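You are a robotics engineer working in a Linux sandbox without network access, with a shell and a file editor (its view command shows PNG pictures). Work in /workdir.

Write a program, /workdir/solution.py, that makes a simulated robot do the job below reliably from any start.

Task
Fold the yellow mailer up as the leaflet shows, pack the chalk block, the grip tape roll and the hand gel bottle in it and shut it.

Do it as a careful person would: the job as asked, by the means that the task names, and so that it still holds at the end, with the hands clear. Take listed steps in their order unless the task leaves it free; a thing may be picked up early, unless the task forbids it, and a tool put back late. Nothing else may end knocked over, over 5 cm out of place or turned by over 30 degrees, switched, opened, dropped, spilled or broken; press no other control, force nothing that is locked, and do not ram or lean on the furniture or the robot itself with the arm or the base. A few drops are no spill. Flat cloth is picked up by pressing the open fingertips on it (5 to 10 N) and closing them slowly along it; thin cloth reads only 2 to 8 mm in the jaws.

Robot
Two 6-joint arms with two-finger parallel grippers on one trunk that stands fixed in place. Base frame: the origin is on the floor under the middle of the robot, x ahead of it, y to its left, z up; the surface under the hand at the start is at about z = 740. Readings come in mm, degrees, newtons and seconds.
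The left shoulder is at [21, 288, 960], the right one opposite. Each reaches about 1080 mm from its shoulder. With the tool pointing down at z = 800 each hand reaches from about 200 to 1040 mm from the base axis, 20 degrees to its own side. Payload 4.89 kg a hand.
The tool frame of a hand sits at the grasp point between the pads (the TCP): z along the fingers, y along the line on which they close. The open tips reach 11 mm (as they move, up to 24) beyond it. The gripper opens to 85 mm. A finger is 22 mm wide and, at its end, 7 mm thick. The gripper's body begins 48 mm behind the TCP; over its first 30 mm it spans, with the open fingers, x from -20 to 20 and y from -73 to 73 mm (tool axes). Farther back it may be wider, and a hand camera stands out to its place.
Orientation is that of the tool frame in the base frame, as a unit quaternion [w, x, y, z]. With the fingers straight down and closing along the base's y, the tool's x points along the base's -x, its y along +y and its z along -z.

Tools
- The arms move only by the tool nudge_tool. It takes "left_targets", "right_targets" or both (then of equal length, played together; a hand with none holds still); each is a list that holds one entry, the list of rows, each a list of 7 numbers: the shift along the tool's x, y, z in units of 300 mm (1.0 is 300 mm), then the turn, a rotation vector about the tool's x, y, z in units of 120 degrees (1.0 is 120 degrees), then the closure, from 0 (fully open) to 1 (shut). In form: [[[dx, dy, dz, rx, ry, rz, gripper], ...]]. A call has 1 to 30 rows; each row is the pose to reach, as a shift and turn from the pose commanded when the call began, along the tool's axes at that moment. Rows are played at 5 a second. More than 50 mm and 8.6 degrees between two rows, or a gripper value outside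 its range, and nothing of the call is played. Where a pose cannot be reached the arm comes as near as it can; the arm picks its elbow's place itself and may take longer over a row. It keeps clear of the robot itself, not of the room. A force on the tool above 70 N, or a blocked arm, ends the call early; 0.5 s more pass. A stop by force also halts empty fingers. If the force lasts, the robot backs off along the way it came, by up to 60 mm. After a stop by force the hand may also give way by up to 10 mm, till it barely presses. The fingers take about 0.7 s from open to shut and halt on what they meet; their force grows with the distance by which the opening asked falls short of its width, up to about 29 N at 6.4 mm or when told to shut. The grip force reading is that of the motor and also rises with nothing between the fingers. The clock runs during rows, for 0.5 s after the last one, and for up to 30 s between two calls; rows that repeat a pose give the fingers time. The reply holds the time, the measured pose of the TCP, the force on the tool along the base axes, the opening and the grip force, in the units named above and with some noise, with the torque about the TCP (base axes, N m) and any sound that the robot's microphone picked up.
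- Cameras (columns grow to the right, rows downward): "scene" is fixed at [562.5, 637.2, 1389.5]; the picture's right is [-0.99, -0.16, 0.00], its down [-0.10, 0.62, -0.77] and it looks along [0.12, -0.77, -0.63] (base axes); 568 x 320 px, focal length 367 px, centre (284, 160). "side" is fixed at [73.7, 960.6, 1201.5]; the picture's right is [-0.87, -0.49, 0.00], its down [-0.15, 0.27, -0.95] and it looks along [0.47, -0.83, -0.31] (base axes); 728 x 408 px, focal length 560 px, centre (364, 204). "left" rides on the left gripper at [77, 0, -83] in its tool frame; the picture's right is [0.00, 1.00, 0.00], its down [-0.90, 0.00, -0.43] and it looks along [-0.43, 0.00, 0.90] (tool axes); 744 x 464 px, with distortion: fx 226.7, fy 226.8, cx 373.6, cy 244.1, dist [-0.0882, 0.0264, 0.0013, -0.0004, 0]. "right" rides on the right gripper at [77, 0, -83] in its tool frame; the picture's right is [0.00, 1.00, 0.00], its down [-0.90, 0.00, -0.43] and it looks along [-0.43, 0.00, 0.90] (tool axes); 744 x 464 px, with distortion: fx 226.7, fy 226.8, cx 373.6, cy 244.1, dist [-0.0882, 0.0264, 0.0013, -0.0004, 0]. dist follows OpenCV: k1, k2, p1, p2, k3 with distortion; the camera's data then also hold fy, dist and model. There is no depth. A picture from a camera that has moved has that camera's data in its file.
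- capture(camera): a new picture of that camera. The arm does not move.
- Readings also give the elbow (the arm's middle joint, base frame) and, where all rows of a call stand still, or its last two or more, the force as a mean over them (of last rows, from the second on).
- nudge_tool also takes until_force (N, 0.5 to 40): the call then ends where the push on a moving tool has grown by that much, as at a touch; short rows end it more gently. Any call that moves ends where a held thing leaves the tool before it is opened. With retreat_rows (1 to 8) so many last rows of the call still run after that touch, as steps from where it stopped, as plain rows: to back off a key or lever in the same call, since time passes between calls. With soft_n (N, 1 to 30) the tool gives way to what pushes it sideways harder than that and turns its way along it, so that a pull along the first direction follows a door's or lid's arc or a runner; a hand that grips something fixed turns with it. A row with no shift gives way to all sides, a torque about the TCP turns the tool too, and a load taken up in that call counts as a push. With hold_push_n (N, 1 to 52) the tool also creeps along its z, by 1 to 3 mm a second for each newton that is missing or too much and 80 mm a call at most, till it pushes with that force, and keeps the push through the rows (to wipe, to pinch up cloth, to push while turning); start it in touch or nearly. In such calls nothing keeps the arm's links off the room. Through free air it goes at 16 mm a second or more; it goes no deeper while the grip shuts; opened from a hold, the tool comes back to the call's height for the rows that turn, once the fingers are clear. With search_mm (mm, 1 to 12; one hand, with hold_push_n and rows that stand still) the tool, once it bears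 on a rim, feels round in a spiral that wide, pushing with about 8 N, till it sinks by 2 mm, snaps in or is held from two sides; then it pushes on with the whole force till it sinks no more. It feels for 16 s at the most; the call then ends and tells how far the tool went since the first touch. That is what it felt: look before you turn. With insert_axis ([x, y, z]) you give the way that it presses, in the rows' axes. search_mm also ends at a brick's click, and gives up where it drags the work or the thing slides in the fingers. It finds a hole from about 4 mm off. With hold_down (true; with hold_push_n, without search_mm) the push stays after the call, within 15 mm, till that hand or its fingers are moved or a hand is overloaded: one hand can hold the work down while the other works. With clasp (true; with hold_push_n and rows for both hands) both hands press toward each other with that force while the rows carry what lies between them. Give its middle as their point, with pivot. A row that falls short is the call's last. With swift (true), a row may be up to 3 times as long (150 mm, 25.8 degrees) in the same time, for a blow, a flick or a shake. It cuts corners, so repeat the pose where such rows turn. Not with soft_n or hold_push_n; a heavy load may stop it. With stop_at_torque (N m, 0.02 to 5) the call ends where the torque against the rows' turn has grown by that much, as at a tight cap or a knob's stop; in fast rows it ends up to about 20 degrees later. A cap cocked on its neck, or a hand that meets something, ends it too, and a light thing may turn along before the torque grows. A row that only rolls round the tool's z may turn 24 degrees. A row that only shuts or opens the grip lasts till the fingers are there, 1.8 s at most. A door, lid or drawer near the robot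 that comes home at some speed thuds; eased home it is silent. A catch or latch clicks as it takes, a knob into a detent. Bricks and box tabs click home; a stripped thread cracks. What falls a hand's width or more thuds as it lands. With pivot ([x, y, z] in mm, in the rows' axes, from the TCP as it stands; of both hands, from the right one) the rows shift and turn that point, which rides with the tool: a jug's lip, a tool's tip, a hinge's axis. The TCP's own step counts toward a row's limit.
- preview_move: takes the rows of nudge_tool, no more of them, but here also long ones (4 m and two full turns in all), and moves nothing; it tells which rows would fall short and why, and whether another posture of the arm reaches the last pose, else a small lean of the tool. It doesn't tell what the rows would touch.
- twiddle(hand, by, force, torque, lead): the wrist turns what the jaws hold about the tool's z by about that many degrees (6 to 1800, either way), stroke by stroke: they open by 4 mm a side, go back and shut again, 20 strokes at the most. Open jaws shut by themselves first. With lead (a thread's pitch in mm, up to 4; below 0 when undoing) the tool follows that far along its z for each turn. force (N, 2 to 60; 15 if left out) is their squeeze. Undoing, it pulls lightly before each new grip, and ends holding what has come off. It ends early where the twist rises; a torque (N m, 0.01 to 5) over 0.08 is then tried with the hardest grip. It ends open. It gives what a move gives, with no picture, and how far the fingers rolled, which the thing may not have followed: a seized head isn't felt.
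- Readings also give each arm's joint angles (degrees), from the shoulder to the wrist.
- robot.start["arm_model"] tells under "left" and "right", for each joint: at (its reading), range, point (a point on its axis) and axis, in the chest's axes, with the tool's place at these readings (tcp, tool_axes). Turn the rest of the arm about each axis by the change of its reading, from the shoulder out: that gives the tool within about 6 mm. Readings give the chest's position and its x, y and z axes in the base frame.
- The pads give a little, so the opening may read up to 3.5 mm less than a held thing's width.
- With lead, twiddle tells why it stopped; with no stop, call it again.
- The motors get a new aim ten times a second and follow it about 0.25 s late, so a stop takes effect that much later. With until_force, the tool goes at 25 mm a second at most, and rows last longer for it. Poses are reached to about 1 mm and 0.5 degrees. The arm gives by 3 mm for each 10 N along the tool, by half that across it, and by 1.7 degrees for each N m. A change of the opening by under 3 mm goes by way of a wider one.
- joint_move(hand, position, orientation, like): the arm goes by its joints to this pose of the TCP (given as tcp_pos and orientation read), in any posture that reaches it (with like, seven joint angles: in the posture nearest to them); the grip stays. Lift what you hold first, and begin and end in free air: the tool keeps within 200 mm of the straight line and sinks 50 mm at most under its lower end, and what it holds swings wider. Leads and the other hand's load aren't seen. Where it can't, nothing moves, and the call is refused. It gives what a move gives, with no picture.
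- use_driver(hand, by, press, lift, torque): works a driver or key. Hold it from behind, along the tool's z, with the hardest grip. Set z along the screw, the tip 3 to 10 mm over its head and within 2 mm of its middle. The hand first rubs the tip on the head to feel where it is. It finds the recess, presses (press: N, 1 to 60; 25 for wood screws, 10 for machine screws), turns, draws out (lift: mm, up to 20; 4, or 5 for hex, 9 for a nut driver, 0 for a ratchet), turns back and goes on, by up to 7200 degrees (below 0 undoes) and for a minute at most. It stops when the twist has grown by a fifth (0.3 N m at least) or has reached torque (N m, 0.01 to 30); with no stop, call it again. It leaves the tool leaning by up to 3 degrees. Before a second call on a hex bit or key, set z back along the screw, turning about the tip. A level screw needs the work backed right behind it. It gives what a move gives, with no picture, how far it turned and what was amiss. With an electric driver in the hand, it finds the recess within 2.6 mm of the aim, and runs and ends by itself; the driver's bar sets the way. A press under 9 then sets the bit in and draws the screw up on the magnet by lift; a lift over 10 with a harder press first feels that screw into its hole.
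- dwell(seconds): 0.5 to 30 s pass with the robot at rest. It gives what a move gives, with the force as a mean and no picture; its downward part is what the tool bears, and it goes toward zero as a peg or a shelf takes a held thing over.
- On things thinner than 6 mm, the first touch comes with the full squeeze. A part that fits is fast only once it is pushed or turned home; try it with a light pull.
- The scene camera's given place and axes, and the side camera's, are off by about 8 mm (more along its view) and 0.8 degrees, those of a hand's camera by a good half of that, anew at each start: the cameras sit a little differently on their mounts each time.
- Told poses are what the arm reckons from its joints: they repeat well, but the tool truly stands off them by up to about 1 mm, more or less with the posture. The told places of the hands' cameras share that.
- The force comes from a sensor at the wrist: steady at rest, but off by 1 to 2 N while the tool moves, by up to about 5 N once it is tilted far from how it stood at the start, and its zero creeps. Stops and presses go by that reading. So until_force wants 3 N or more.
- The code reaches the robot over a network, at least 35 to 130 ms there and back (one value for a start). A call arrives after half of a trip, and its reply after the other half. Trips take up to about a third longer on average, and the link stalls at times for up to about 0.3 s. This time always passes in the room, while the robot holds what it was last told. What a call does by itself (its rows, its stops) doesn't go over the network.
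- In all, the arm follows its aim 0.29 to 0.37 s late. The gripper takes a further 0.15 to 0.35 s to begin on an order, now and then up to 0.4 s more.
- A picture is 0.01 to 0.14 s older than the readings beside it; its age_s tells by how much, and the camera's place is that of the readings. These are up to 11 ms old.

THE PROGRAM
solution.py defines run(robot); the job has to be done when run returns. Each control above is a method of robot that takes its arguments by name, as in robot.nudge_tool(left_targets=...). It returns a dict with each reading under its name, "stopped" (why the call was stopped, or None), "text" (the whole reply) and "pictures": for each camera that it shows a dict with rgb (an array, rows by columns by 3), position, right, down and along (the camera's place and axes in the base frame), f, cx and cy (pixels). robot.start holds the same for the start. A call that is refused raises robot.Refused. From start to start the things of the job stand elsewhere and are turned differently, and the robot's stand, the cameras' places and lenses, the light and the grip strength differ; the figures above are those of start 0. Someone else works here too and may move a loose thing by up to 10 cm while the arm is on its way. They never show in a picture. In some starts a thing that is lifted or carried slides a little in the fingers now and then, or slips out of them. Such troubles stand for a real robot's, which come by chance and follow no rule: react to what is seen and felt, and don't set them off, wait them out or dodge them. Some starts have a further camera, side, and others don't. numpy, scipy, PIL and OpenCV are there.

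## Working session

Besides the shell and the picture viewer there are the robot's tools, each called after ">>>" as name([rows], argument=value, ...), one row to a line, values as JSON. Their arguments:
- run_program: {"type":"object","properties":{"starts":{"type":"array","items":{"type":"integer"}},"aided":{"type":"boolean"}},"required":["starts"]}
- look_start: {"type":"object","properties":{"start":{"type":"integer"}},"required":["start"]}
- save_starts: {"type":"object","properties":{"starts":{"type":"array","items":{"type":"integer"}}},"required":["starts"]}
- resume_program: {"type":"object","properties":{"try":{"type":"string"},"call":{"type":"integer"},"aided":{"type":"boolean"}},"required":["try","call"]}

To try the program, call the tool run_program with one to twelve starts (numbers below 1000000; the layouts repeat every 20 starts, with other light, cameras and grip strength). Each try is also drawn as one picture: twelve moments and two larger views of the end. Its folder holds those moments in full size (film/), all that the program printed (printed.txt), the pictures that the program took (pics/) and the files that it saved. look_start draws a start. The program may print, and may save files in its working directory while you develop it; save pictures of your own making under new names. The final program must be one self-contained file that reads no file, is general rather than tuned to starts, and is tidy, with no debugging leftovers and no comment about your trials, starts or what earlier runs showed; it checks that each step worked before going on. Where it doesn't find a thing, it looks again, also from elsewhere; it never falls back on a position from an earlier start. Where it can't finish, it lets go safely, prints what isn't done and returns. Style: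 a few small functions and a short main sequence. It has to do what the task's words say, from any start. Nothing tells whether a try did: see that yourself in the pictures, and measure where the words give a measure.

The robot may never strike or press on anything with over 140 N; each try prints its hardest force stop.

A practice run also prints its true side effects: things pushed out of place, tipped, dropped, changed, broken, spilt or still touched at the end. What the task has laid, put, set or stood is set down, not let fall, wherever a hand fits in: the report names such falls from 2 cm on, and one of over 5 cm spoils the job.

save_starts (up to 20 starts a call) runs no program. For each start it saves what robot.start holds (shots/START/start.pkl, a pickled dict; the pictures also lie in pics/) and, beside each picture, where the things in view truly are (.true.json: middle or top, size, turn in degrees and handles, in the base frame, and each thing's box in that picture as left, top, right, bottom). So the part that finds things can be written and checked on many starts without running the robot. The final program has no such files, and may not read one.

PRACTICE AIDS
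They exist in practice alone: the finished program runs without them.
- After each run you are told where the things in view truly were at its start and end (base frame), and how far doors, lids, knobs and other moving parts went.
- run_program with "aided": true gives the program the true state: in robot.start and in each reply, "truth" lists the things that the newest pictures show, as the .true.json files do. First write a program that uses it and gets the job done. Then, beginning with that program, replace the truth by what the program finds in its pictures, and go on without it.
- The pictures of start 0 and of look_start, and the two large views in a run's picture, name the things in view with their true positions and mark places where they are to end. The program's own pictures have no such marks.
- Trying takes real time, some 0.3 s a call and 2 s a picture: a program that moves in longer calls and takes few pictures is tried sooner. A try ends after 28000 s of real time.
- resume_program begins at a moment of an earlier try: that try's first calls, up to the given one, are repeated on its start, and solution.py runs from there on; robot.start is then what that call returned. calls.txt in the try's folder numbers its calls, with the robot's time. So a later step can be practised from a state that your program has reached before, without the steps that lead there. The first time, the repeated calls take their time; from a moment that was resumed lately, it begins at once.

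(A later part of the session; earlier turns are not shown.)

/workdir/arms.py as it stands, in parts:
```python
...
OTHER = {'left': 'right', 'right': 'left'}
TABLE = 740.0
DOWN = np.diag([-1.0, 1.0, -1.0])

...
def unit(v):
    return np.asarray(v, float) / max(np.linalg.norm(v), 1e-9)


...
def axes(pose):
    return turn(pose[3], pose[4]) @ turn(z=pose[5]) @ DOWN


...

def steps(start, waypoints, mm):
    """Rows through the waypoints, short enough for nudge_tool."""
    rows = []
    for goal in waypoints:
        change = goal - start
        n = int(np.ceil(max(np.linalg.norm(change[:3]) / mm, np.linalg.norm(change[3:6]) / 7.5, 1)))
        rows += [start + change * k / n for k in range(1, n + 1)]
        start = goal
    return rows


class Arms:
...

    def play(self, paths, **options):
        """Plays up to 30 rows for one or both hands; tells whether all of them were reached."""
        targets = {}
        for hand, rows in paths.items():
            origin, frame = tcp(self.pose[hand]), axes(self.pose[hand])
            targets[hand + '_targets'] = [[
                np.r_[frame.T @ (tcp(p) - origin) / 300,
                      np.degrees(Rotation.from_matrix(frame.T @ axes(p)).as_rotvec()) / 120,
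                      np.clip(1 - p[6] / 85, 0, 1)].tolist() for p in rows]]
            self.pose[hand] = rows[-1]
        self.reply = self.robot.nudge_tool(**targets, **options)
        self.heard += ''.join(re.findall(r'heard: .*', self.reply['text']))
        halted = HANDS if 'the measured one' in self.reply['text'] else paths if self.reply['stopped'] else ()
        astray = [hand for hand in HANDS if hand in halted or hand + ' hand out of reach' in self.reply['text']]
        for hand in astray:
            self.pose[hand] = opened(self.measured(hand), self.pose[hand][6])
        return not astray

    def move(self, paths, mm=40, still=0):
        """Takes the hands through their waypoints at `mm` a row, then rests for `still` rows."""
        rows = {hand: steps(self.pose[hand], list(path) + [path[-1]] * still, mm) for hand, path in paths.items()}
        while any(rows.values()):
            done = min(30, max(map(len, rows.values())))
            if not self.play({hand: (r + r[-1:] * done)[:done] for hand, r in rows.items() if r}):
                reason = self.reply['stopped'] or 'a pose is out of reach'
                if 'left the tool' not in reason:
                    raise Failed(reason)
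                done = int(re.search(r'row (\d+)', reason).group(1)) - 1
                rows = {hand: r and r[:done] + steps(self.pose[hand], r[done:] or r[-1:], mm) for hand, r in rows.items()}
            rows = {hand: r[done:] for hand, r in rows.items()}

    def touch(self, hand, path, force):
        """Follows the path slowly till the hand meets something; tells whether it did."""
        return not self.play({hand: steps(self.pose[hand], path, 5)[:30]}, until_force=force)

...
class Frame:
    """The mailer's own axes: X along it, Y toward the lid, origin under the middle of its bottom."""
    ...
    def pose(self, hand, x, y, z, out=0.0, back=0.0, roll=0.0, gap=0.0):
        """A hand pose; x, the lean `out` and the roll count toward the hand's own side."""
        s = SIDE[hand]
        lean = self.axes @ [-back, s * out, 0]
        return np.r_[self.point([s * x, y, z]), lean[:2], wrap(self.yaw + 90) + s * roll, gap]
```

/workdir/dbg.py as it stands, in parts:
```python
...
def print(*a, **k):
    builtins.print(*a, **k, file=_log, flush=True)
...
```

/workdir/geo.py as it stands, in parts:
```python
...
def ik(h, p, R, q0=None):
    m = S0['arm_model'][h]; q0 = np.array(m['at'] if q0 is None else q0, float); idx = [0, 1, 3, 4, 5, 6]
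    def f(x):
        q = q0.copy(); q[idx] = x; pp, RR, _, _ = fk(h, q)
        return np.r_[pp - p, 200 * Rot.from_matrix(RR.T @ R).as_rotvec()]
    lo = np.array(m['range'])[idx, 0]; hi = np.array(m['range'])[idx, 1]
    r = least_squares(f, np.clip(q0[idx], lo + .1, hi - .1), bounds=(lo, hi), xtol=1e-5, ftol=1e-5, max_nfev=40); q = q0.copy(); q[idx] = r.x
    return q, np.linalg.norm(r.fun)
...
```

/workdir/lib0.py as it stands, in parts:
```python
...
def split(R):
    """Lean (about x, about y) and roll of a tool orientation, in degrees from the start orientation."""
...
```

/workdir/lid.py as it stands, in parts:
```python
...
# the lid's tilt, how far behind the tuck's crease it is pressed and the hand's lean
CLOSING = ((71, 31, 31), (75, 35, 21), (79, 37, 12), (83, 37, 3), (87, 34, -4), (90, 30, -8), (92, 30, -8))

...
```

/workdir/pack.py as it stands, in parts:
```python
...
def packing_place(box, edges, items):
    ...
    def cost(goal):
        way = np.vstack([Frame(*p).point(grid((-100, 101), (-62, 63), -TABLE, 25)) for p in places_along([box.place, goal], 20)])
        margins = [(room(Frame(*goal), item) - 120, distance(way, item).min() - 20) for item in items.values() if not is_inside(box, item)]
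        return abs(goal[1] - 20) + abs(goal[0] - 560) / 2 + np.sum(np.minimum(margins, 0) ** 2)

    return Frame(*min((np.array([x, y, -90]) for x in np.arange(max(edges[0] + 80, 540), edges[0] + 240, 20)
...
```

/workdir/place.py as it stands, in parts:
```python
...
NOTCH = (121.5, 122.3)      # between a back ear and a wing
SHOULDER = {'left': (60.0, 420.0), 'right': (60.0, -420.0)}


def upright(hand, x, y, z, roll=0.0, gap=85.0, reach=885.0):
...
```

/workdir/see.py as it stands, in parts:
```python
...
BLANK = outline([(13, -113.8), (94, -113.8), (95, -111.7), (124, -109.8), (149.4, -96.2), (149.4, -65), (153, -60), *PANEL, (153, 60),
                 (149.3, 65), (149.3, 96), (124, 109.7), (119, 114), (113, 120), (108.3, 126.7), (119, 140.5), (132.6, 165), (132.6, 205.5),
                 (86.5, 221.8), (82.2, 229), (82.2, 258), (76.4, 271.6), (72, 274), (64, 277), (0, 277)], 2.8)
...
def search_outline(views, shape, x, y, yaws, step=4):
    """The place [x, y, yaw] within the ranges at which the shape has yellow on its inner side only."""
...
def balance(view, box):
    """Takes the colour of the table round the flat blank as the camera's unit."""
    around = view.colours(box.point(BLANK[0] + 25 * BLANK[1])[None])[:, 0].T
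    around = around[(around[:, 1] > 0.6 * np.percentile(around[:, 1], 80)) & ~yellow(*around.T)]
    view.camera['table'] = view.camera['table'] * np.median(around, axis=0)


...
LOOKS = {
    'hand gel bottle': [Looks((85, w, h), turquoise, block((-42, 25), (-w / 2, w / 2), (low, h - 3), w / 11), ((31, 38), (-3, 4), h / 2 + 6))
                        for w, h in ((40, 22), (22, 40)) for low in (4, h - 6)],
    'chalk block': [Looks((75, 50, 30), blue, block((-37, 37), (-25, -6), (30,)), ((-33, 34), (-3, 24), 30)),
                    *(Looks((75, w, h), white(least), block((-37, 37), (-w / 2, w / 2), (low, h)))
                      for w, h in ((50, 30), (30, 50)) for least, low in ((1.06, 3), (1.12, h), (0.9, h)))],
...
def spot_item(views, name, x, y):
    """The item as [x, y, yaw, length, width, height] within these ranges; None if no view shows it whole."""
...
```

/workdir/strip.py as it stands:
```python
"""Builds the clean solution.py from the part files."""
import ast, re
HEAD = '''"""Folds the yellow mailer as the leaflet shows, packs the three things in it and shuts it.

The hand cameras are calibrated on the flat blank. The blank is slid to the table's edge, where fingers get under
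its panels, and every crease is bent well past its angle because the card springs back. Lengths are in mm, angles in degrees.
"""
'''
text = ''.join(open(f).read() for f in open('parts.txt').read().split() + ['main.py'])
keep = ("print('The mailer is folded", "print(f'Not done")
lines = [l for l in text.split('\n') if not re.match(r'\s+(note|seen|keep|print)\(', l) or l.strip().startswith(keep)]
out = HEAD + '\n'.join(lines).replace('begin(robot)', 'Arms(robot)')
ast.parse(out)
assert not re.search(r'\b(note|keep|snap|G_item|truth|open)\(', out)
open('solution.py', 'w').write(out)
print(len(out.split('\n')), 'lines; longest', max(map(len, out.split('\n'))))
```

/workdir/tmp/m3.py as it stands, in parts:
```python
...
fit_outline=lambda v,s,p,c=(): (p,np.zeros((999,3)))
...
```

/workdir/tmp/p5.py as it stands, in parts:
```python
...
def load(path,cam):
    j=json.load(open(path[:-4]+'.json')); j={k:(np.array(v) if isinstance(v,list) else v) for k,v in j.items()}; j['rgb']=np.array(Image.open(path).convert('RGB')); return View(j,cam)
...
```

```bash
cd /workdir; cat mock.py; sed -n 1,40p tmp/m3.py | cut -c1-260; grep -n "^def \|^class " geo.py; cat > tmp/p14.py <<'E'
exec(open('tmp/p5.py').read().split("if __name__")[0]); np.set_printoptions(suppress=True,precision=1,linewidth=200)
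def cam(run):
    c=dict(mount=np.zeros(6),table=np.full(3,128.))
    v=load(run+'/pics/000_right.png',c); p=search_outline([v],BLANK,(400,950),(-200,400),range(-180,180,3)); p,_=fit_outline([v],BLANK,p,[c]); balance(v,Frame(*p)); return c
for run,pics in (('runs/056_start105',['205']),('runs/056_start127',['242','253','255','257','268','270','278'])):
    c=cam(run)
    for n in pics:
        v=load(f'{run}/pics/{n}_right.png',c); print(n,[spot_item([v],N,(465,1055),(-313,447)) for N in LOOKS])
E
python3 tmp/p14.py; rm -f tmp/c/*; cp runs/056_start105/pics/205_right.png tmp/c/a.png; for n in 249 253 255 263 270; do cp runs/056_start127/pics/${n}_right.png tmp/c/b$n.png; done; ./sheet 'tmp/c/*.png' 3 500
```

```text
"""offline robot: records rows, checks IK and hand-hand distance"""
import sys, numpy as np, pickle
from geo import *
class Mock:
    class Refused(Exception): pass
    def __init__(s, start=18, every=3):
        s.start = dict(pickle.load(open(f'/workdir/shots/{start}/start.pkl', 'rb'))); s.st = dict(s.start); s.n = 0; s.every = every
        s.p = {}; s.R = {}; s.q = {}; s.g = {}; s.rows = []
        for h in ('left', 'right'):
            w, x, y, z = s.st[h + '_orientation']; s.p[h] = np.array(s.st[h + '_tcp_pos']); s.R[h] = Rot.from_quat([x, y, z, w]).as_matrix(); s.q[h] = np.array(s.st[h + '_joint angles']); s.g[h] = 0
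    def nudge_tool(s, **kw):
        s.n += 1; T = {h: kw[h + '_targets'][0] for h in ('left', 'right') if h + '_targets' in kw}
        p0 = dict(s.p); R0 = dict(s.R); N = len(list(T.values())[0]); worst = {}
        for i in range(N):
            for h, rows in T.items():
                r = np.array(rows[i]); p = p0[h] + R0[h] @ r[:3] * 300; R = R0[h] @ Rot.from_rotvec(np.radians(r[3:6] * 120)).as_matrix()
                if np.linalg.norm(p - s.p[h]) > 50 or np.degrees(Rot.from_matrix(s.R[h].T @ R).magnitude()) > 8.6: print('#%d row %d too long' % (s.n, i), np.linalg.norm(p - s.p[h]))
                s.p[h], s.R[h], s.g[h] = p, R, r[6]
            if i % s.every == 0 or i == N - 1:
                pts = {}
                for h in ('left', 'right'):
                    if h in T:
                        s.q[h], e = ik(h, s.p[h], s.R[h], s.q[h])
                        if e > 1: worst[h] = max(worst.get(h, (0,)), (round(e), i, tuple(s.q[h].round())))
                    pts[h] = place((s.p[h], s.R[h], s.g[h])); pts[h].update(armpts(h, s.q[h]))
                d = cKDTree(np.vstack(list(pts['left'].values()))[::3]).query(np.vstack(list(pts['right'].values()))[::3])[0].min()
                if d < 35: worst['hands'] = min(worst.get('hands', (99,)), (round(d), i))
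                for h in T:
                    w = s.p[h] - 242 * s.R[h][:, 2]
                    if np.hypot(*w[:2]) < 230 or s.q[h][3] > 150: worst[h + ' near'] = (w.round().tolist(), round(s.q[h][3]))
        if worst: print('#%d' % s.n, worst)
        s.st['t'] += N / 5 + 0.7
        for h in ('left', 'right'):
            x, y, z, w = Rot.from_matrix(s.R[h]).as_quat(); s.st.update({h + '_tcp_pos': s.p[h].tolist(), h + '_orientation': [w, x, y, z], h + '_grip_width': 85 * (1 - s.g[h])})
            s.st[h + '_wrist_force'] = [0, 0, 3. * max(0, 752 - (s.p[h] + 23.8 * s.R[h][:, 2])[2])]
        s.st['text'] = ''; return dict(s.st)
    def dwell(s, seconds): s.st['t'] += seconds; return dict(s.st)
    def capture(s, camera): return {'text': ''}
import sys; sys.path.insert(0,'/workdir')
exec(open('tmp/m2.py').read().split("if __name__")[0]+''.join(open(f).read() for f in ('fold.py','sides.py','pack.py','lid.py')))
import builtins
def note(t,*a): LAST[0]=t
LAST=['']
def seen(*a): pass
def G_item(n): return None
Arms.touch=lambda s,h,p,f: not s.play({h:steps(s.pose[h],p,20)})
relocate=lambda arms,box,shape,*hands: (arms.move({hand: [beside(box, hand)] for hand in hands}, still=2), (box,[0,0]))[1]
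card_at=lambda *a: False
fit_outline=lambda v,s,p,c=(): (p,np.zeros((999,3)))
class NoFail(Exception): pass
import re as _re
src=''.join(open(f).read() for f in ('fold.py','sides.py','pack.py','lid.py')); src=_re.sub(r'raise Failed\(.*\)','pass',src).replace('def relocate','def _rel').replace('def card_at','def _lf').replace('def holds','def _h'); exec(src)
holds=lambda *a: True
import mock
mock.print=lambda *a: builtins.print('     after',LAST[0],*a)
for i in map(int,sys.argv[1:]):
    T=truth(i); P=lambda n: np.array([*T[n]['centre'][:2],T[n]['yaw']]); items={n:P(n) for n in LOOKS}; box=Frame(E[i]+20,Lf[i]-214,-90.); edges=(E[i],Lf[i])
    find_item=lambda a,n,*k: items[n]
    m=Mock(i,every=6); arms=Arms(m); builtins.print('==',i,edges); print=lambda *a:None
    arms.move({hand: [upright(hand, box.place[0]+50, box.place[1] - 150 * SIDE[hand], 170, gap=0)] for hand in HANDS})
    push_square(arms,Frame(box.place[0]-10,*box.place[1:]),E[i]); box=fold_box(arms,box,edges); g=packing_place(box,edges,items); builtins.print('  left side at',box.place.round(),'pack at',g.place)
    box=find_box(arms,drag_box(arms,box,g,'left'))
    for n in PACKING: pack_item(arms,box,n,items[n],edges)
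    shut_box(arms,find_box(arms,box)); builtins.print('  t',round(m.st['t']),m.n)
7:def rot(ax, deg): return Rot.from_rotvec(np.asarray(ax, float) * np.radians(deg)).as_matrix()
8:def fk(h, q):
17:def ik(h, p, R, q0=None):
25:def boxpts(lo, hi, d=4):
29:def linkpts(a, b, r, xw):
36:def cyl(r, z0, z1):
39:def gripper(w):
53:def seg(a, b, r):
56:def armpts(h, q):
59:def mir(P): return [(-x, y) for x, y in P][::-1]
60:def sym(P): return list(P) + mir(P)
76:def panel_frames(ang):
82:def polydist(P, poly):
88:def clear(parts, ang):
94:def place(pose):
96:def check(steps, centre=(560, 120), yaw=-90, lim=8, draw=None, arm=True, view=(-60, 25)):
119:def render(allp, ang, tag, view, s=0.9):
205 [None, None, array([ 767.4, -118.7,  196.6,   51. ,   51. ,   25. ])]
242 [None, None, array([ 877.4, -147.1, -105.8,   51. ,   51. ,   25. ])]
253 [array([634.4, 217.8,   2.9,  85. ,  40. ,  22. ]), array([636.9, 170. ,   0.1,  75. ,  50. ,  30. ]), None]
255 [array([638. , 206.8,   2.6,  85. ,  22. ,  40. ]), array([635.6, 172.7, 359.7,  75. ,  50. ,  30. ]), array([ 844.8, -139.6,  157.3,   51. ,   51. ,   25. ])]
257 [None, None, array([ 845.2, -139.7,  -39.5,   51. ,   51. ,   25. ])]
268 [array([634.5, 217.8,   2.8,  85. ,  40. ,  22. ]), array([637. , 170.2,  -0.2,  75. ,  50. ,  30. ]), None]
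270 [array([638.1, 206.1,   2.7,  85. ,  22. ,  40. ]), array([635.6, 172.4, 359.6,  75. ,  50. ,  30. ]), array([601.4,  32.9, 247.8,  51. ,  51. ,  25. ])]
278 [None, None, array([603. ,  31.8, -22.3,  51. ,  51. ,  25. ])]
```

View /workdir/tmp/sheet.png

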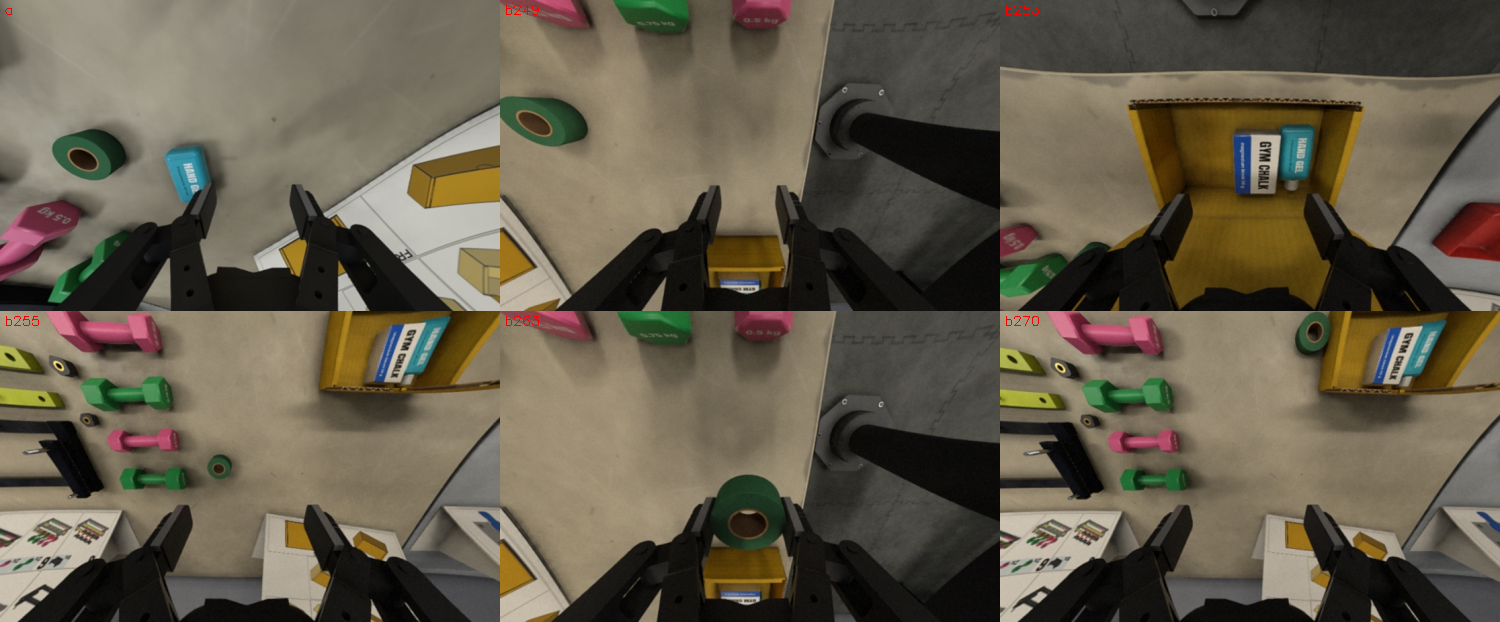

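```bash
cd /workdir; sed -n 8,24p geo.py | cut -c1-220; cat > tmp/r1.py <<'E'
import sys; sys.path.insert(0,'/workdir')
from geo import *
import pickle
A={}; exec(open('arms.py').read()+open('see.py').read()+open('place.py').read(),A)
st=pickle.load(open('shots/18/start.pkl','rb')); q0=np.array(st['right_joint angles'])
for lean in (0,20):
  for z in (0,60,110,170,240,290):
    out=[]
    for az in (-10,15,30,45,60):
        lo,hi=600,1200
        for _ in range(8):
            d=(lo+hi)/2; u=np.array([np.cos(np.radians(az)),np.sin(np.radians(az))]); p=np.r_[np.array([60,-420])+d*u,740+z,lean*u[1],-lean*u[0],0,85]
            q,e=ik('right',A['tcp'](p),A['axes'](p),q0)
            lo,hi=(d,hi) if e<1 else (lo,d)
        out.append(round(lo))
    print(lean,z,out)
E
python3 tmp/r1.py
```

```text
def fk(h, q):
    m = S0['arm_model'][h]; R = np.eye(3); t = np.zeros(3); pts = []; axs = []
    for i in range(7):
        p = np.array(m['point'][i]); a = np.array(m['axis'][i])
        pts.append(R @ p + t); axs.append(R @ a)
        if i == 2: continue
        Ri = rot(a / np.linalg.norm(a), q[i] - m['at'][i]); t = t + R @ (p - Ri @ p); R = R @ Ri
    o = np.array([0, 0, 960.])
    return R @ np.array(m['tcp']) + t + o, R @ np.array(m['tool_axes']).T, np.array(pts) + o, np.array(axs)
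def ik(h, p, R, q0=None):
    m = S0['arm_model'][h]; q0 = np.array(m['at'] if q0 is None else q0, float); idx = [0, 1, 3, 4, 5, 6]
    def f(x):
        q = q0.copy(); q[idx] = x; pp, RR, _, _ = fk(h, q)
        return np.r_[pp - p, 200 * Rot.from_matrix(RR.T @ R).as_rotvec()]
    lo = np.array(m['range'])[idx, 0]; hi = np.array(m['range'])[idx, 1]
    r = least_squares(f, np.clip(q0[idx], lo + .1, hi - .1), bounds=(lo, hi), xtol=1e-5, ftol=1e-5, max_nfev=40); q = q0.copy(); q[idx] = r.x
    return q, np.linalg.norm(r.fun)
0 0 [926, 926, 926, 926, 926]
0 60 [921, 921, 921, 921, 921]
0 110 [914, 914, 914, 914, 914]
0 170 [902, 902, 902, 902, 902]
0 240 [881, 881, 881, 881, 881]
0 290 [862, 862, 862, 862, 862]
20 0 [1008, 1008, 1008, 1008, 1008]
20 60 [1005, 1005, 1005, 1005, 1005]
20 110 [1003, 1003, 1003, 1003, 1003]
20 170 [994, 994, 994, 994, 994]
20 240 [977, 977, 977, 977, 977]
20 290 [961, 961, 961, 961, 961]
```

```bash
cd /workdir; python3 - <<'E'
s=open('arms.py').read()
s=s.replace("""TABLE = 740.0
""","""SHOULDER = {'left': (60.0, 420.0), 'right': (60.0, -420.0)}
TABLE = 740.0
""")
s=s.replace('''def steps(start, waypoints, mm):''','''def in_reach(hand, pose):
    """The pose, leaning more toward the shoulder if the arm would otherwise be at full stretch."""
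    away = (pose[:3] - 240 * axes(pose)[:, 2])[:2] - SHOULDER[hand]
    excess = np.linalg.norm(away) + (pose[2] - TABLE) ** 2 / 1300 - 915
    lean = np.degrees(np.arcsin(np.clip(excess / 220, 0, 0.7))) * unit(away)
    return pose + [0, 0, 0, lean[1], -lean[0], 0, 0]


def steps(start, waypoints, mm):''')
s=s.replace("""        rows = {hand: steps(self.pose[hand], list(path) + [path[-1]] * still, mm) for hand, path in paths.items()}
""","""        rows = {hand: self.rows(hand, [*path] + [path[-1]] * still, mm) for hand, path in paths.items()}
""")
s=s.replace("""self.play({hand: steps(self.pose[hand], path, 5)[:30]}, until_force=force)""","""self.play({hand: self.rows(hand, path, 5)[:30]}, until_force=force)""")
s=s.replace("""r and r[:done] + steps(self.pose[hand], r[done:] or r[-1:], mm) for""","""r and r[:done] + steps(self.pose[hand], r[done:] or r[-1:], mm) for""")
s=s.replace('''    def play(self, paths, **options):''','''    def rows(self, hand, path, mm):
        return steps(self.pose[hand], [in_reach(hand, pose) for pose in path], mm)

    def play(self, paths, **options):''')
open('arms.py','w').write(s)
s=open('place.py').read()
s=s.replace("SHOULDER = {'left': (60.0, 420.0), 'right': (60.0, -420.0)}\n","")
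open('place.py','w').write(s)
s=open('pack.py').read()
s=s.replace("""        return abs(goal[1] - 20) + abs(goal[0] - 560) / 2 + np.sum(np.minimum(margins, 0) ** 2)
""","""        stretch = max(0.0, np.linalg.norm(goal[:2] - SHOULDER['right']) - 885)
        return abs(goal[1] - 20) + abs(goal[0] - 560) / 2 + np.sum(np.minimum(margins, 0) ** 2) + 3 * stretch ** 2
""")
open('pack.py','w').write(s)
s=open('lid.py').read()
s=s.replace("(87, 34, -4), (90, 30, -8), (92, 30, -8))","(87, 34, -4), (90.5, 30, -8))")
open('lid.py','w').write(s)
E
cat > tmp/r2.py <<'E'
import sys; sys.path.insert(0,'/workdir')
from geo import *
import pickle
A={}; exec(open('arms.py').read()+open('see.py').read()+open('place.py').read(),A)
st=pickle.load(open('shots/18/start.pkl','rb')); rng=np.random.default_rng(0); bad=0
for k in range(300):
    h=('left','right')[k%2]; s=A['SIDE'][h]
    d=rng.uniform(850,1060); az=np.radians(rng.uniform(-5,55)*s); u=np.array([np.cos(az),np.sin(az)]); z=rng.choice([0,60,110,130,240,290])
    x,y=np.array(A['SHOULDER'][h])+d*u
    p=A['upright'](h,x,y,z,rng.uniform(-60,60),reach=900) if k%4<2 else np.r_[x,y,740+z,0,0,rng.uniform(-60,60),85]
    p2=A['in_reach'](h,p)
    q,e=ik(h,A['tcp'](p2),A['axes'](p2),np.array(st[h+'_joint angles']))
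    if e>0.5: bad+=1; print(h,round(d),z,p[3:5].round(),p2[3:5].round(),round(e,1))
print('bad',bad)
E
python3 tmp/r2.py | tail
```

```text
left 1059 0 [-24. -27.] [-25. -27.] 3.4
bad 1
```

```bash
cd /workdir; python3 strip.py; python3 -c "import solution"; rm -rf __pycache__
```

```text
1154 lines; longest 149
```

>>> run_program(starts=[105,127,121,124,130,132,137,143,146,147,165,167])

```text
start 105: the program ran to its end; ended at 600 s after 270 calls; force stops 0; side effects: none; picture: runs/057_start105/film.png
truly, at the start (base frame, mm): yellow mailer middle [736.0, 240.0, 741.0], turned -84.0 degrees; chalk block middle [644.0, -88.0, 755.0], turned -65.0 degrees; yellow mailer inside top [740.0, 240.0, 743.0], turned -84.0 degrees; grip tape roll middle [768.0, -119.0, 752.0], turned -16.0 degrees; hand gel bottle middle [888.0, 3.0, 751.0], turned -40.0 degrees; yellow mailer front wall middle [650.0, 232.0, 741.0], turned to 0.0 degrees (shut 90.0, open 0.0); vinyl hand weight middle [606.0, -290.0, 761.0], turned 0.0 degrees; yellow mailer left front ear middle [639.0, 352.0, 741.0], turned to -0.0 degrees (shut 90.0, open 0.0); yellow mailer right front ear middle [663.0, 111.0, 741.0], turned to -0.0 degrees (shut 90.0, open 0.0); vinyl hand weight middle [694.0, -290.0, 764.0], turned 0.0 degrees; yellow mailer left outer wall middle [724.0, 365.0, 741.0], turned to -0.0 degrees (shut 90.0, open 0.0); yellow mailer right outer wall middle [748.0, 115.0, 741.0], turned to -0.0 degrees (shut 90.0, open 0.0); yellow mailer left wall top middle [721.0, 396.0, 741.0], turned to 0.0 degrees (shut 90.0, open 0.0); vinyl hand weight middle [782.0, -290.0, 761.0], turned 0.0 degrees; yellow mailer right inner wall middle [754.0, 54.0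, 741.0], turned to 0.0 degrees (shut 90.0, open 0.0); yellow mailer right wall top middle [751.0, 84.0, 741.0], turned to 0.0 degrees (shut 90.0, open 0.0)
truly, at the end (base frame, mm): yellow mailer middle [623.0, 181.0, 741.0], turned -90.0 degrees; chalk block middle [631.0, 191.0, 758.0], turned 180.0 degrees; yellow mailer inside top [627.0, 181.0, 743.0], turned -90.0 degrees; grip tape roll middle [621.0, 132.0, 755.0], turned 51.0 degrees; hand gel bottle middle [631.0, 240.0, 754.0], turned 1.0 degrees; yellow mailer right wall top middle [622.0, 86.0, 797.0], turned to 85.1 degrees (shut 90.0, open 0.0); yellow mailer left wall top middle [623.0, 277.0, 797.0], turned to 87.6 degrees (shut 90.0, open 0.0); yellow mailer right front ear middle [588.0, 86.0, 770.0], turned to 89.5 degrees (shut 90.0, open 0.0); yellow mailer left front ear middle [588.0, 277.0, 770.0], turned to 89.5 degrees (shut 90.0, open 0.0); yellow mailer right outer wall middle [622.0, 83.0, 769.0], turned to 89.5 degrees (shut 90.0, open 0.0); yellow mailer left outer wall middle [623.0, 280.0, 769.0], turned to 89.5 degrees (shut 90.0, open 0.0); yellow mailer right inner wall middle [622.0, 90.0, 770.0], turned to 94.1 degrees (shut 90.0, open 0.0); yellow mailer right lid wing middle [625.0, 94.0, 775.0], turned to 88.9 degrees (shut 90.0, open 0.0); yellow mailer left lid wing middle [625.0, 269.0, 775.0], turned to 88.8 degrees (shut 90.0, open 0.0); yellow mailer left inner wall middle [623.0, 273.0, 770.0], turned to 91.6 degrees (shut 90.0, open 0.0); yellow mailer right back ear middle [656.0, 86.0, 769.0], turned to 89.5 degrees (shut 90.0, open 0.0)
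truly, parts that move: yellow mailer front wall turns from 90 (shut) to 0 (open) degrees: 0 at the start, -0.1 to 146.6 on the way, 85.7 at the end; yellow mailer left front ear turns from 90 (shut) to 0 (open) degrees: -0 at the start, -27.9 to 145.6 on the way, 89.5 at the end; yellow mailer right front ear turns from 90 (shut) to 0 (open) degrees: -0 at the start, -27.9 to 145.9 on the way, 89.5 at the end; yellow mailer left outer wall turns from 90 (shut) to 0 (open) degrees: -0 at the start, -0 to 90.5 on the way, 89.5 at the end; yellow mailer right outer wall turns from 90 (shut) to 0 (open) degrees: -0 at the start, -0.2 to 90.5 on the way, 89.5 at the end; yellow mailer left wall top turns from 90 (shut) to 0 (open) degrees: 0 at the start, 0 to 98.1 on the way, 87.6 at the end; yellow mailer right inner wall turns from 90 (shut) to 0 (open) degrees: 0 at the start, 0 to 109.1 on the way, 94.1 at the end; yellow mailer right wall top turns from 90 (shut) to 0 (open) degrees: 0 at the start, 0 to 97.5 on the way, 85.1 at the end
The mailer is folded, packed and shut.

start 127: the program ran to its end; ended at 617 s after 282 calls; force stops 0; side effects: none; picture: runs/057_start127/film.png
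truly, at the start (base frame, mm): yellow mailer middle [773.0, 244.0, 741.0], turned -67.0 degrees; chalk block middle [679.0, -102.0, 755.0], turned -19.0 degrees; yellow mailer inside top [776.0, 245.0, 743.0], turned -67.0 degrees; grip tape roll middle [877.0, -147.0, 752.0], turned -88.0 degrees; hand gel bottle middle [858.0, -49.0, 751.0], turned 30.0 degrees; yellow mailer left front ear middle [646.0, 321.0, 741.0], turned to -0.0 degrees (shut 90.0, open 0.0); vinyl hand weight middle [606.0, -290.0, 761.0], turned 0.0 degrees; yellow mailer front wall middle [694.0, 209.0, 741.0], turned to 0.0 degrees (shut 90.0, open 0.0); vinyl hand weight middle [694.0, -290.0, 764.0], turned 0.0 degrees; yellow mailer left outer wall middle [723.0, 359.0, 741.0], turned to -0.0 degrees (shut 90.0, open 0.0); yellow mailer left wall top middle [710.0, 388.0, 741.0], turned to 0.0 degrees (shut 90.0, open 0.0); yellow mailer left inner wall middle [698.0, 415.0, 741.0], turned to 0.0 degrees (shut 90.0, open 0.0); thumb nut middle [650.0, -404.0, 749.0], turned -90.0 degrees; vinyl hand weight middle [782.0, -290.0, 761.0], turned 0.0 degrees; yellow mailer right front ear middle [743.0, 99.0, 741.0], turned to -0.0 degrees (shut 90.0, open 0.0); yellow mailer left back ear middle [803.0, 389.0, 741.0], turned to 0.0 degrees (shut 90.0, open 0.0)
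truly, at the end (base frame, mm): yellow mailer middle [628.0, 161.0, 741.0], turned -90.0 degrees; chalk block middle [637.0, 172.0, 758.0], turned 0.0 degrees; yellow mailer inside top [632.0, 161.0, 743.0], turned -90.0 degrees; grip tape roll middle [625.0, 112.0, 755.0], turned -16.0 degrees; hand gel bottle middle [635.0, 220.0, 754.0], turned 2.0 degrees; yellow mailer right wall top middle [628.0, 66.0, 797.0], turned to 84.9 degrees (shut 90.0, open 0.0); yellow mailer left wall top middle [629.0, 256.0, 797.0], turned to 87.0 degrees (shut 90.0, open 0.0); yellow mailer right front ear middle [593.0, 66.0, 770.0], turned to 89.5 degrees (shut 90.0, open 0.0); yellow mailer left front ear middle [594.0, 256.0, 770.0], turned to 89.5 degrees (shut 90.0, open 0.0); yellow mailer right outer wall middle [628.0, 63.0, 769.0], turned to 89.5 degrees (shut 90.0, open 0.0); yellow mailer right lid wing middle [628.0, 74.0, 776.0], turned to 88.8 degrees (shut 90.0, open 0.0); yellow mailer right inner wall middle [628.0, 70.0, 770.0], turned to 94.4 degrees (shut 90.0, open 0.0); yellow mailer left outer wall middle [629.0, 260.0, 769.0], turned to 89.5 degrees (shut 90.0, open 0.0); yellow mailer left lid wing middle [629.0, 249.0, 776.0], turned to 88.8 degrees (shut 90.0, open 0.0); yellow mailer left inner wall middle [629.0, 253.0, 770.0], turned to 92.3 degrees (shut 90.0, open 0.0); yellow mailer right back ear middle [661.0, 66.0, 768.0], turned to 89.5 degrees (shut 90.0, open 0.0)
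truly, parts that move: yellow mailer left front ear turns from 90 (shut) to 0 (open) degrees: -0 at the start, -27.9 to 146.3 on the way, 89.5 at the end; yellow mailer front wall turns from 90 (shut) to 0 (open) degrees: 0 at the start, 0 to 146.8 on the way, 85.6 at the end; yellow mailer left outer wall turns from 90 (shut) to 0 (open) degrees: -0 at the start, -0 to 90.5 on the way, 89.5 at the end; yellow mailer left wall top turns from 90 (shut) to 0 (open) degrees: 0 at the start, 0 to 97.2 on the way, 87 at the end; yellow mailer left inner wall turns from 90 (shut) to 0 (open) degrees: 0 at the start, 0 to 109.2 on the way, 92.3 at the end; yellow mailer right front ear turns from 90 (shut) to 0 (open) degrees: -0 at the start, -27.9 to 147.1 on the way, 89.5 at the end; yellow mailer left back ear turns from 90 (shut) to 0 (open) degrees: 0 at the start, -27.8 to 144.7 on the way, 89.5 at the end; yellow mailer right outer wall turns from 90 (shut) to 0 (open) degrees: -0 at the start, -0.2 to 90.5 on the way, 89.5 at the end
The mailer is folded, packed and shut.

start 121: the program ran to its end; ended at 592 s after 274 calls; force stops 0; side effects: none; picture: runs/057_start121/film.png
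truly, at the start (base frame, mm): yellow mailer middle [758.0, 118.0, 741.0], turned -58.0 degrees; chalk block middle [922.0, -264.0, 755.0], turned -13.0 degrees; yellow mailer inside top [761.0, 120.0, 743.0], turned -58.0 degrees; grip tape roll middle [711.0, -144.0, 752.0], turned -121.0 degrees; hand gel bottle middle [921.0, -152.0, 751.0], turned -154.0 degrees; vinyl hand weight middle [656.0, -390.0, 761.0], turned 0.0 degrees; yellow mailer left front ear middle [621.0, 176.0, 741.0], turned to -0.0 degrees (shut 90.0, open 0.0); yellow mailer left inner wall middle [658.0, 277.0, 741.0], turned to 0.0 degrees (shut 90.0, open 0.0); yellow mailer left wall top middle [674.0, 251.0, 741.0], turned to 0.0 degrees (shut 90.0, open 0.0); vinyl hand weight middle [744.0, -390.0, 764.0], turned 0.0 degrees; yellow mailer left outer wall middle [691.0, 225.0, 741.0], turned to -0.0 degrees (shut 90.0, open 0.0); yellow mailer front wall middle [684.0, 73.0, 741.0], turned to 0.0 degrees (shut 90.0, open 0.0); yellow mailer left back ear middle [766.0, 266.0, 741.0], turned to 0.0 degrees (shut 90.0, open 0.0); thumb nut middle [700.0, -504.0, 749.0], turned -90.0 degrees; vinyl hand weight middle [832.0, -390.0, 761.0], turned 0.0 degrees; yellow mailer back wall middle [831.0, 164.0, 741.0], turned to -0.0 degrees (shut 90.0, open 0.0)
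truly, at the end (base frame, mm): yellow mailer middle [667.0, 117.0, 741.0], turned -92.0 degrees; chalk block middle [675.0, 127.0, 758.0], turned -2.0 degrees; yellow mailer inside top [671.0, 117.0, 743.0], turned -92.0 degrees; grip tape roll middle [663.0, 68.0, 755.0], turned -55.0 degrees; hand gel bottle middle [682.0, 175.0, 754.0], turned 174.0 degrees; yellow mailer right wall top middle [664.0, 22.0, 797.0], turned to 85.0 degrees (shut 90.0, open 0.0); yellow mailer left wall top middle [670.0, 212.0, 797.0], turned to 87.3 degrees (shut 90.0, open 0.0); yellow mailer right front ear middle [628.0, 23.0, 770.0], turned to 89.5 degrees (shut 90.0, open 0.0); yellow mailer left front ear middle [634.0, 213.0, 770.0], turned to 89.5 degrees (shut 90.0, open 0.0); yellow mailer right outer wall middle [664.0, 18.0, 769.0], turned to 89.5 degrees (shut 90.0, open 0.0); yellow mailer left outer wall middle [670.0, 215.0, 769.0], turned to 89.5 degrees (shut 90.0, open 0.0); yellow mailer right lid wing middle [665.0, 30.0, 775.0], turned to 90.0 degrees (shut 90.0, open 0.0); yellow mailer right inner wall middle [664.0, 26.0, 770.0], turned to 94.2 degrees (shut 90.0, open 0.0); yellow mailer left lid wing middle [671.0, 204.0, 775.0], turned to 88.8 degrees (shut 90.0, open 0.0); yellow mailer left inner wall middle [670.0, 208.0, 770.0], turned to 92.0 degrees (shut 90.0, open 0.0); yellow mailer right back ear middle [697.0, 21.0, 768.0], turned to 89.5 degrees (shut 90.0, open 0.0)
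truly, parts that move: yellow mailer left front ear turns from 90 (shut) to 0 (open) degrees: -0 at the start, -27.9 to 145.4 on the way, 89.5 at the end; yellow mailer left inner wall turns from 90 (shut) to 0 (open) degrees: 0 at the start, 0 to 108.7 on the way, 92 at the end; yellow mailer left wall top turns from 90 (shut) to 0 (open) degrees: 0 at the start, 0 to 96.4 on the way, 87.3 at the end; yellow mailer left outer wall turns from 90 (shut) to 0 (open) degrees: -0 at the start, -0 to 90.5 on the way, 89.5 at the end; yellow mailer front wall turns from 90 (shut) to 0 (open) degrees: 0 at the start, 0 to 146.7 on the way, 84.3 at the end; yellow mailer left back ear turns from 90 (shut) to 0 (open) degrees: 0 at the start, -26.6 to 146.8 on the way, 89.5 at the end; yellow mailer back wall turns from 90 (shut) to 0 (open) degrees: -0 at the start, -0.4 to 147.1 on the way, 89.1 at the end; yellow mailer right outer wall turns from 90 (shut) to 0 (open) degrees: -0 at the start, -0.2 to 90.5 on the way, 89.5 at the end
The mailer is folded, packed and shut.

start 124: the program ran to its end; ended at 597 s after 263 calls; force stops 0; side effects: none; picture: runs/057_start124/film.png
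truly, at the start (base frame, mm): yellow mailer middle [629.0, 134.0, 741.0], turned -81.0 degrees; chalk block middle [645.0, -215.0, 755.0], turned -115.0 degrees; yellow mailer inside top [633.0, 135.0, 743.0], turned -81.0 degrees; grip tape roll middle [811.0, -24.0, 752.0], turned -62.0 degrees; hand gel bottle middle [804.0, -195.0, 751.0], turned 62.0 degrees; yellow mailer left back ear middle [695.0, 267.0, 741.0], turned to 0.0 degrees (shut 90.0, open 0.0); yellow mailer back wall middle [715.0, 147.0, 741.0], turned to -0.0 degrees (shut 90.0, open 0.0); yellow mailer left outer wall middle [610.0, 259.0, 741.0], turned to -0.0 degrees (shut 90.0, open 0.0); yellow mailer left wall top middle [606.0, 289.0, 741.0], turned to 0.0 degrees (shut 90.0, open 0.0); yellow mailer left lid wing middle [784.0, 267.0, 741.0], turned to 0.0 degrees (shut 90.0, open 0.0); yellow mailer left inner wall middle [601.0, 319.0, 741.0], turned to 0.0 degrees (shut 90.0, open 0.0); yellow mailer lid middle [799.0, 160.0, 741.0], turned to -0.0 degrees (shut 90.0, open 0.0); yellow mailer left front ear middle [527.0, 241.0, 741.0], turned to -0.0 degrees (shut 90.0, open 0.0); vinyl hand weight middle [644.0, -390.0, 764.0], turned 0.0 degrees; yellow mailer front wall middle [544.0, 121.0, 741.0], turned to 0.0 degrees (shut 90.0, open 0.0); vinyl hand weight middle [556.0, -390.0, 761.0], turned 0.0 degrees
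truly, at the end (base frame, mm): yellow mailer middle [572.0, 38.0, 741.0], turned -90.0 degrees; chalk block middle [579.0, 47.0, 758.0], turned 179.0 degrees; yellow mailer inside top [576.0, 38.0, 743.0], turned -90.0 degrees; grip tape roll middle [570.0, -14.0, 755.0], turned 0.0 degrees; hand gel bottle middle [578.0, 94.0, 754.0], turned 2.0 degrees; yellow mailer right wall top middle [571.0, -57.0, 797.0], turned to 86.1 degrees (shut 90.0, open 0.0); yellow mailer left wall top middle [572.0, 133.0, 797.0], turned to 87.6 degrees (shut 90.0, open 0.0); yellow mailer right front ear middle [536.0, -57.0, 770.0], turned to 89.5 degrees (shut 90.0, open 0.0); yellow mailer left front ear middle [537.0, 133.0, 770.0], turned to 89.5 degrees (shut 90.0, open 0.0); yellow mailer right outer wall middle [571.0, -61.0, 769.0], turned to 89.5 degrees (shut 90.0, open 0.0); yellow mailer left outer wall middle [572.0, 137.0, 769.0], turned to 89.5 degrees (shut 90.0, open 0.0); yellow mailer right inner wall middle [571.0, -53.0, 770.0], turned to 93.1 degrees (shut 90.0, open 0.0); yellow mailer right lid wing middle [575.0, -49.0, 775.0], turned to 89.2 degrees (shut 90.0, open 0.0); yellow mailer left inner wall middle [572.0, 129.0, 770.0], turned to 91.6 degrees (shut 90.0, open 0.0); yellow mailer left lid wing middle [575.0, 125.0, 775.0], turned to 88.8 degrees (shut 90.0, open 0.0); yellow mailer right back ear middle [606.0, -57.0, 769.0], turned to 89.5 degrees (shut 90.0, open 0.0)
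truly, parts that move: yellow mailer left back ear turns from 90 (shut) to 0 (open) degrees: 0 at the start, -27.9 to 147.3 on the way, 89.5 at the end; yellow mailer back wall turns from 90 (shut) to 0 (open) degrees: -0 at the start, -0.3 to 148.1 on the way, 87.3 at the end; yellow mailer left outer wall turns from 90 (shut) to 0 (open) degrees: -0 at the start, -0 to 90.5 on the way, 89.5 at the end; yellow mailer left wall top turns from 90 (shut) to 0 (open) degrees: 0 at the start, 0 to 97.8 on the way, 87.6 at the end; yellow mailer left lid wing turns from 90 (shut) to 0 (open) degrees: 0 at the start, 0 to 154.7 on the way, 88.8 at the end; yellow mailer left inner wall turns from 90 (shut) to 0 (open) degrees: 0 at the start, 0 to 109.7 on the way, 91.6 at the end; yellow mailer lid turns from 90 (shut) to 0 (open) degrees: -0 at the start, -4.6 to 93.9 on the way, 93.8 at the end; yellow mailer left front ear turns from 90 (shut) to 0 (open) degrees: -0 at the start, -28.1 to 145.1 on the way, 89.5 at the end
The mailer is folded, packed and shut.

start 130: the program ran to its end; ended at 594 s after 263 calls; force stops 0; side effects: none; picture: runs/057_start130/film.png
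truly, at the start (base frame, mm): yellow mailer middle [560.0, 189.0, 741.0], turned -112.0 degrees; chalk block middle [684.0, -58.0, 755.0], turned -162.0 degrees; yellow mailer inside top [564.0, 187.0, 743.0], turned -112.0 degrees; grip tape roll middle [811.0, -66.0, 752.0], turned -85.0 degrees; hand gel bottle middle [560.0, -152.0, 751.0], turned -52.0 degrees; vinyl hand weight middle [544.0, -290.0, 764.0], turned 0.0 degrees; vinyl hand weight middle [632.0, -290.0, 761.0], turned 0.0 degrees; yellow mailer left front ear middle [526.0, 333.0, 741.0], turned to -0.0 degrees (shut 90.0, open 0.0); vinyl hand weight middle [456.0, -290.0, 761.0], turned 0.0 degrees; yellow mailer left outer wall middle [607.0, 306.0, 741.0], turned to -0.0 degrees (shut 90.0, open 0.0); yellow mailer left wall top middle [618.0, 335.0, 741.0], turned to 0.0 degrees (shut 90.0, open 0.0); vinyl hand weight middle [720.0, -290.0, 764.0], turned 0.0 degrees; yellow mailer front wall middle [480.0, 221.0, 741.0], turned to 0.0 degrees (shut 90.0, open 0.0); yellow mailer left inner wall middle [630.0, 363.0, 741.0], turned to 0.0 degrees (shut 90.0, open 0.0); thumb nut middle [588.0, -404.0, 749.0], turned -90.0 degrees; thumb nut middle [500.0, -404.0, 749.0], turned -90.0 degrees
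truly, at the end (base frame, mm): yellow mailer middle [545.0, 182.0, 741.0], turned -91.0 degrees; chalk block middle [555.0, 192.0, 758.0], turned 179.0 degrees; yellow mailer inside top [549.0, 182.0, 743.0], turned -91.0 degrees; grip tape roll middle [543.0, 132.0, 755.0], turned -21.0 degrees; hand gel bottle middle [554.0, 239.0, 754.0], turned 0.0 degrees; yellow mailer left wall top middle [547.0, 277.0, 797.0], turned to 87.0 degrees (shut 90.0, open 0.0); yellow mailer right wall top middle [543.0, 87.0, 797.0], turned to 86.4 degrees (shut 90.0, open 0.0); yellow mailer left front ear middle [512.0, 278.0, 770.0], turned to 89.5 degrees (shut 90.0, open 0.0); yellow mailer right front ear middle [508.0, 87.0, 770.0], turned to 89.5 degrees (shut 90.0, open 0.0); yellow mailer left outer wall middle [547.0, 280.0, 769.0], turned to 89.5 degrees (shut 90.0, open 0.0); yellow mailer right outer wall middle [543.0, 83.0, 769.0], turned to 89.5 degrees (shut 90.0, open 0.0); yellow mailer left inner wall middle [547.0, 273.0, 770.0], turned to 92.2 degrees (shut 90.0, open 0.0); yellow mailer left lid wing middle [549.0, 269.0, 774.0], turned to 88.9 degrees (shut 90.0, open 0.0); yellow mailer right inner wall middle [543.0, 90.0, 770.0], turned to 92.9 degrees (shut 90.0, open 0.0); yellow mailer right lid wing middle [545.0, 94.0, 774.0], turned to 88.9 degrees (shut 90.0, open 0.0); yellow mailer left back ear middle [581.0, 276.0, 768.0], turned to 89.5 degrees (shut 90.0, open 0.0)
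truly, parts that move: yellow mailer left front ear turns from 90 (shut) to 0 (open) degrees: -0 at the start, -27.9 to 145.6 on the way, 89.5 at the end; yellow mailer left outer wall turns from 90 (shut) to 0 (open) degrees: -0 at the start, -0 to 90.5 on the way, 89.5 at the end; yellow mailer left wall top turns from 90 (shut) to 0 (open) degrees: 0 at the start, 0 to 97.5 on the way, 87 at the end; yellow mailer front wall turns from 90 (shut) to 0 (open) degrees: 0 at the start, -0.1 to 146.8 on the way, 85.2 at the end; yellow mailer left inner wall turns from 90 (shut) to 0 (open) degrees: 0 at the start, 0 to 109.8 on the way, 92.2 at the end; yellow mailer right back ear turns from 90 (shut) to 0 (open) degrees: 0 at the start, -27.8 to 144 on the way, 89.5 at the end; yellow mailer right lid wing turns from 90 (shut) to 0 (open) degrees: 0 at the start, -11.4 to 154.8 on the way, 88.9 at the end; yellow mailer left back ear turns from 90 (shut) to 0 (open) degrees: 0 at the start, -27.8 to 146.3 on the way, 89.5 at the end
The mailer is folded, packed and shut.

start 132: the program ran to its end; ended at 589 s after 268 calls; force stops 0; side effects: none; picture: runs/057_start132/film.png
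truly, at the start (base frame, mm): yellow mailer middle [762.0, 132.0, 741.0], turned -75.0 degrees; chalk block middle [907.0, -31.0, 755.0], turned 34.0 degrees; yellow mailer inside top [766.0, 133.0, 743.0], turned -75.0 degrees; grip tape roll middle [799.0, -196.0, 752.0], turned 82.0 degrees; hand gel bottle middle [950.0, -198.0, 751.0], turned -48.0 degrees; yellow mailer left front ear middle [649.0, 228.0, 741.0], turned to -0.0 degrees (shut 90.0, open 0.0); vinyl hand weight middle [656.0, -340.0, 761.0], turned 0.0 degrees; yellow mailer left inner wall middle [715.0, 313.0, 741.0], turned to 0.0 degrees (shut 90.0, open 0.0); yellow mailer left wall top middle [723.0, 284.0, 741.0], turned to 0.0 degrees (shut 90.0, open 0.0); yellow mailer left outer wall middle [731.0, 254.0, 741.0], turned to -0.0 degrees (shut 90.0, open 0.0); vinyl hand weight middle [744.0, -340.0, 764.0], turned 0.0 degrees; thumb nut middle [700.0, -454.0, 749.0], turned -90.0 degrees; yellow mailer left back ear middle [814.0, 270.0, 741.0], turned to 0.0 degrees (shut 90.0, open 0.0); yellow mailer front wall middle [679.0, 110.0, 741.0], turned to 0.0 degrees (shut 90.0, open 0.0); vinyl hand weight middle [832.0, -340.0, 761.0], turned 0.0 degrees; thumb nut middle [788.0, -454.0, 749.0], turned -90.0 degrees
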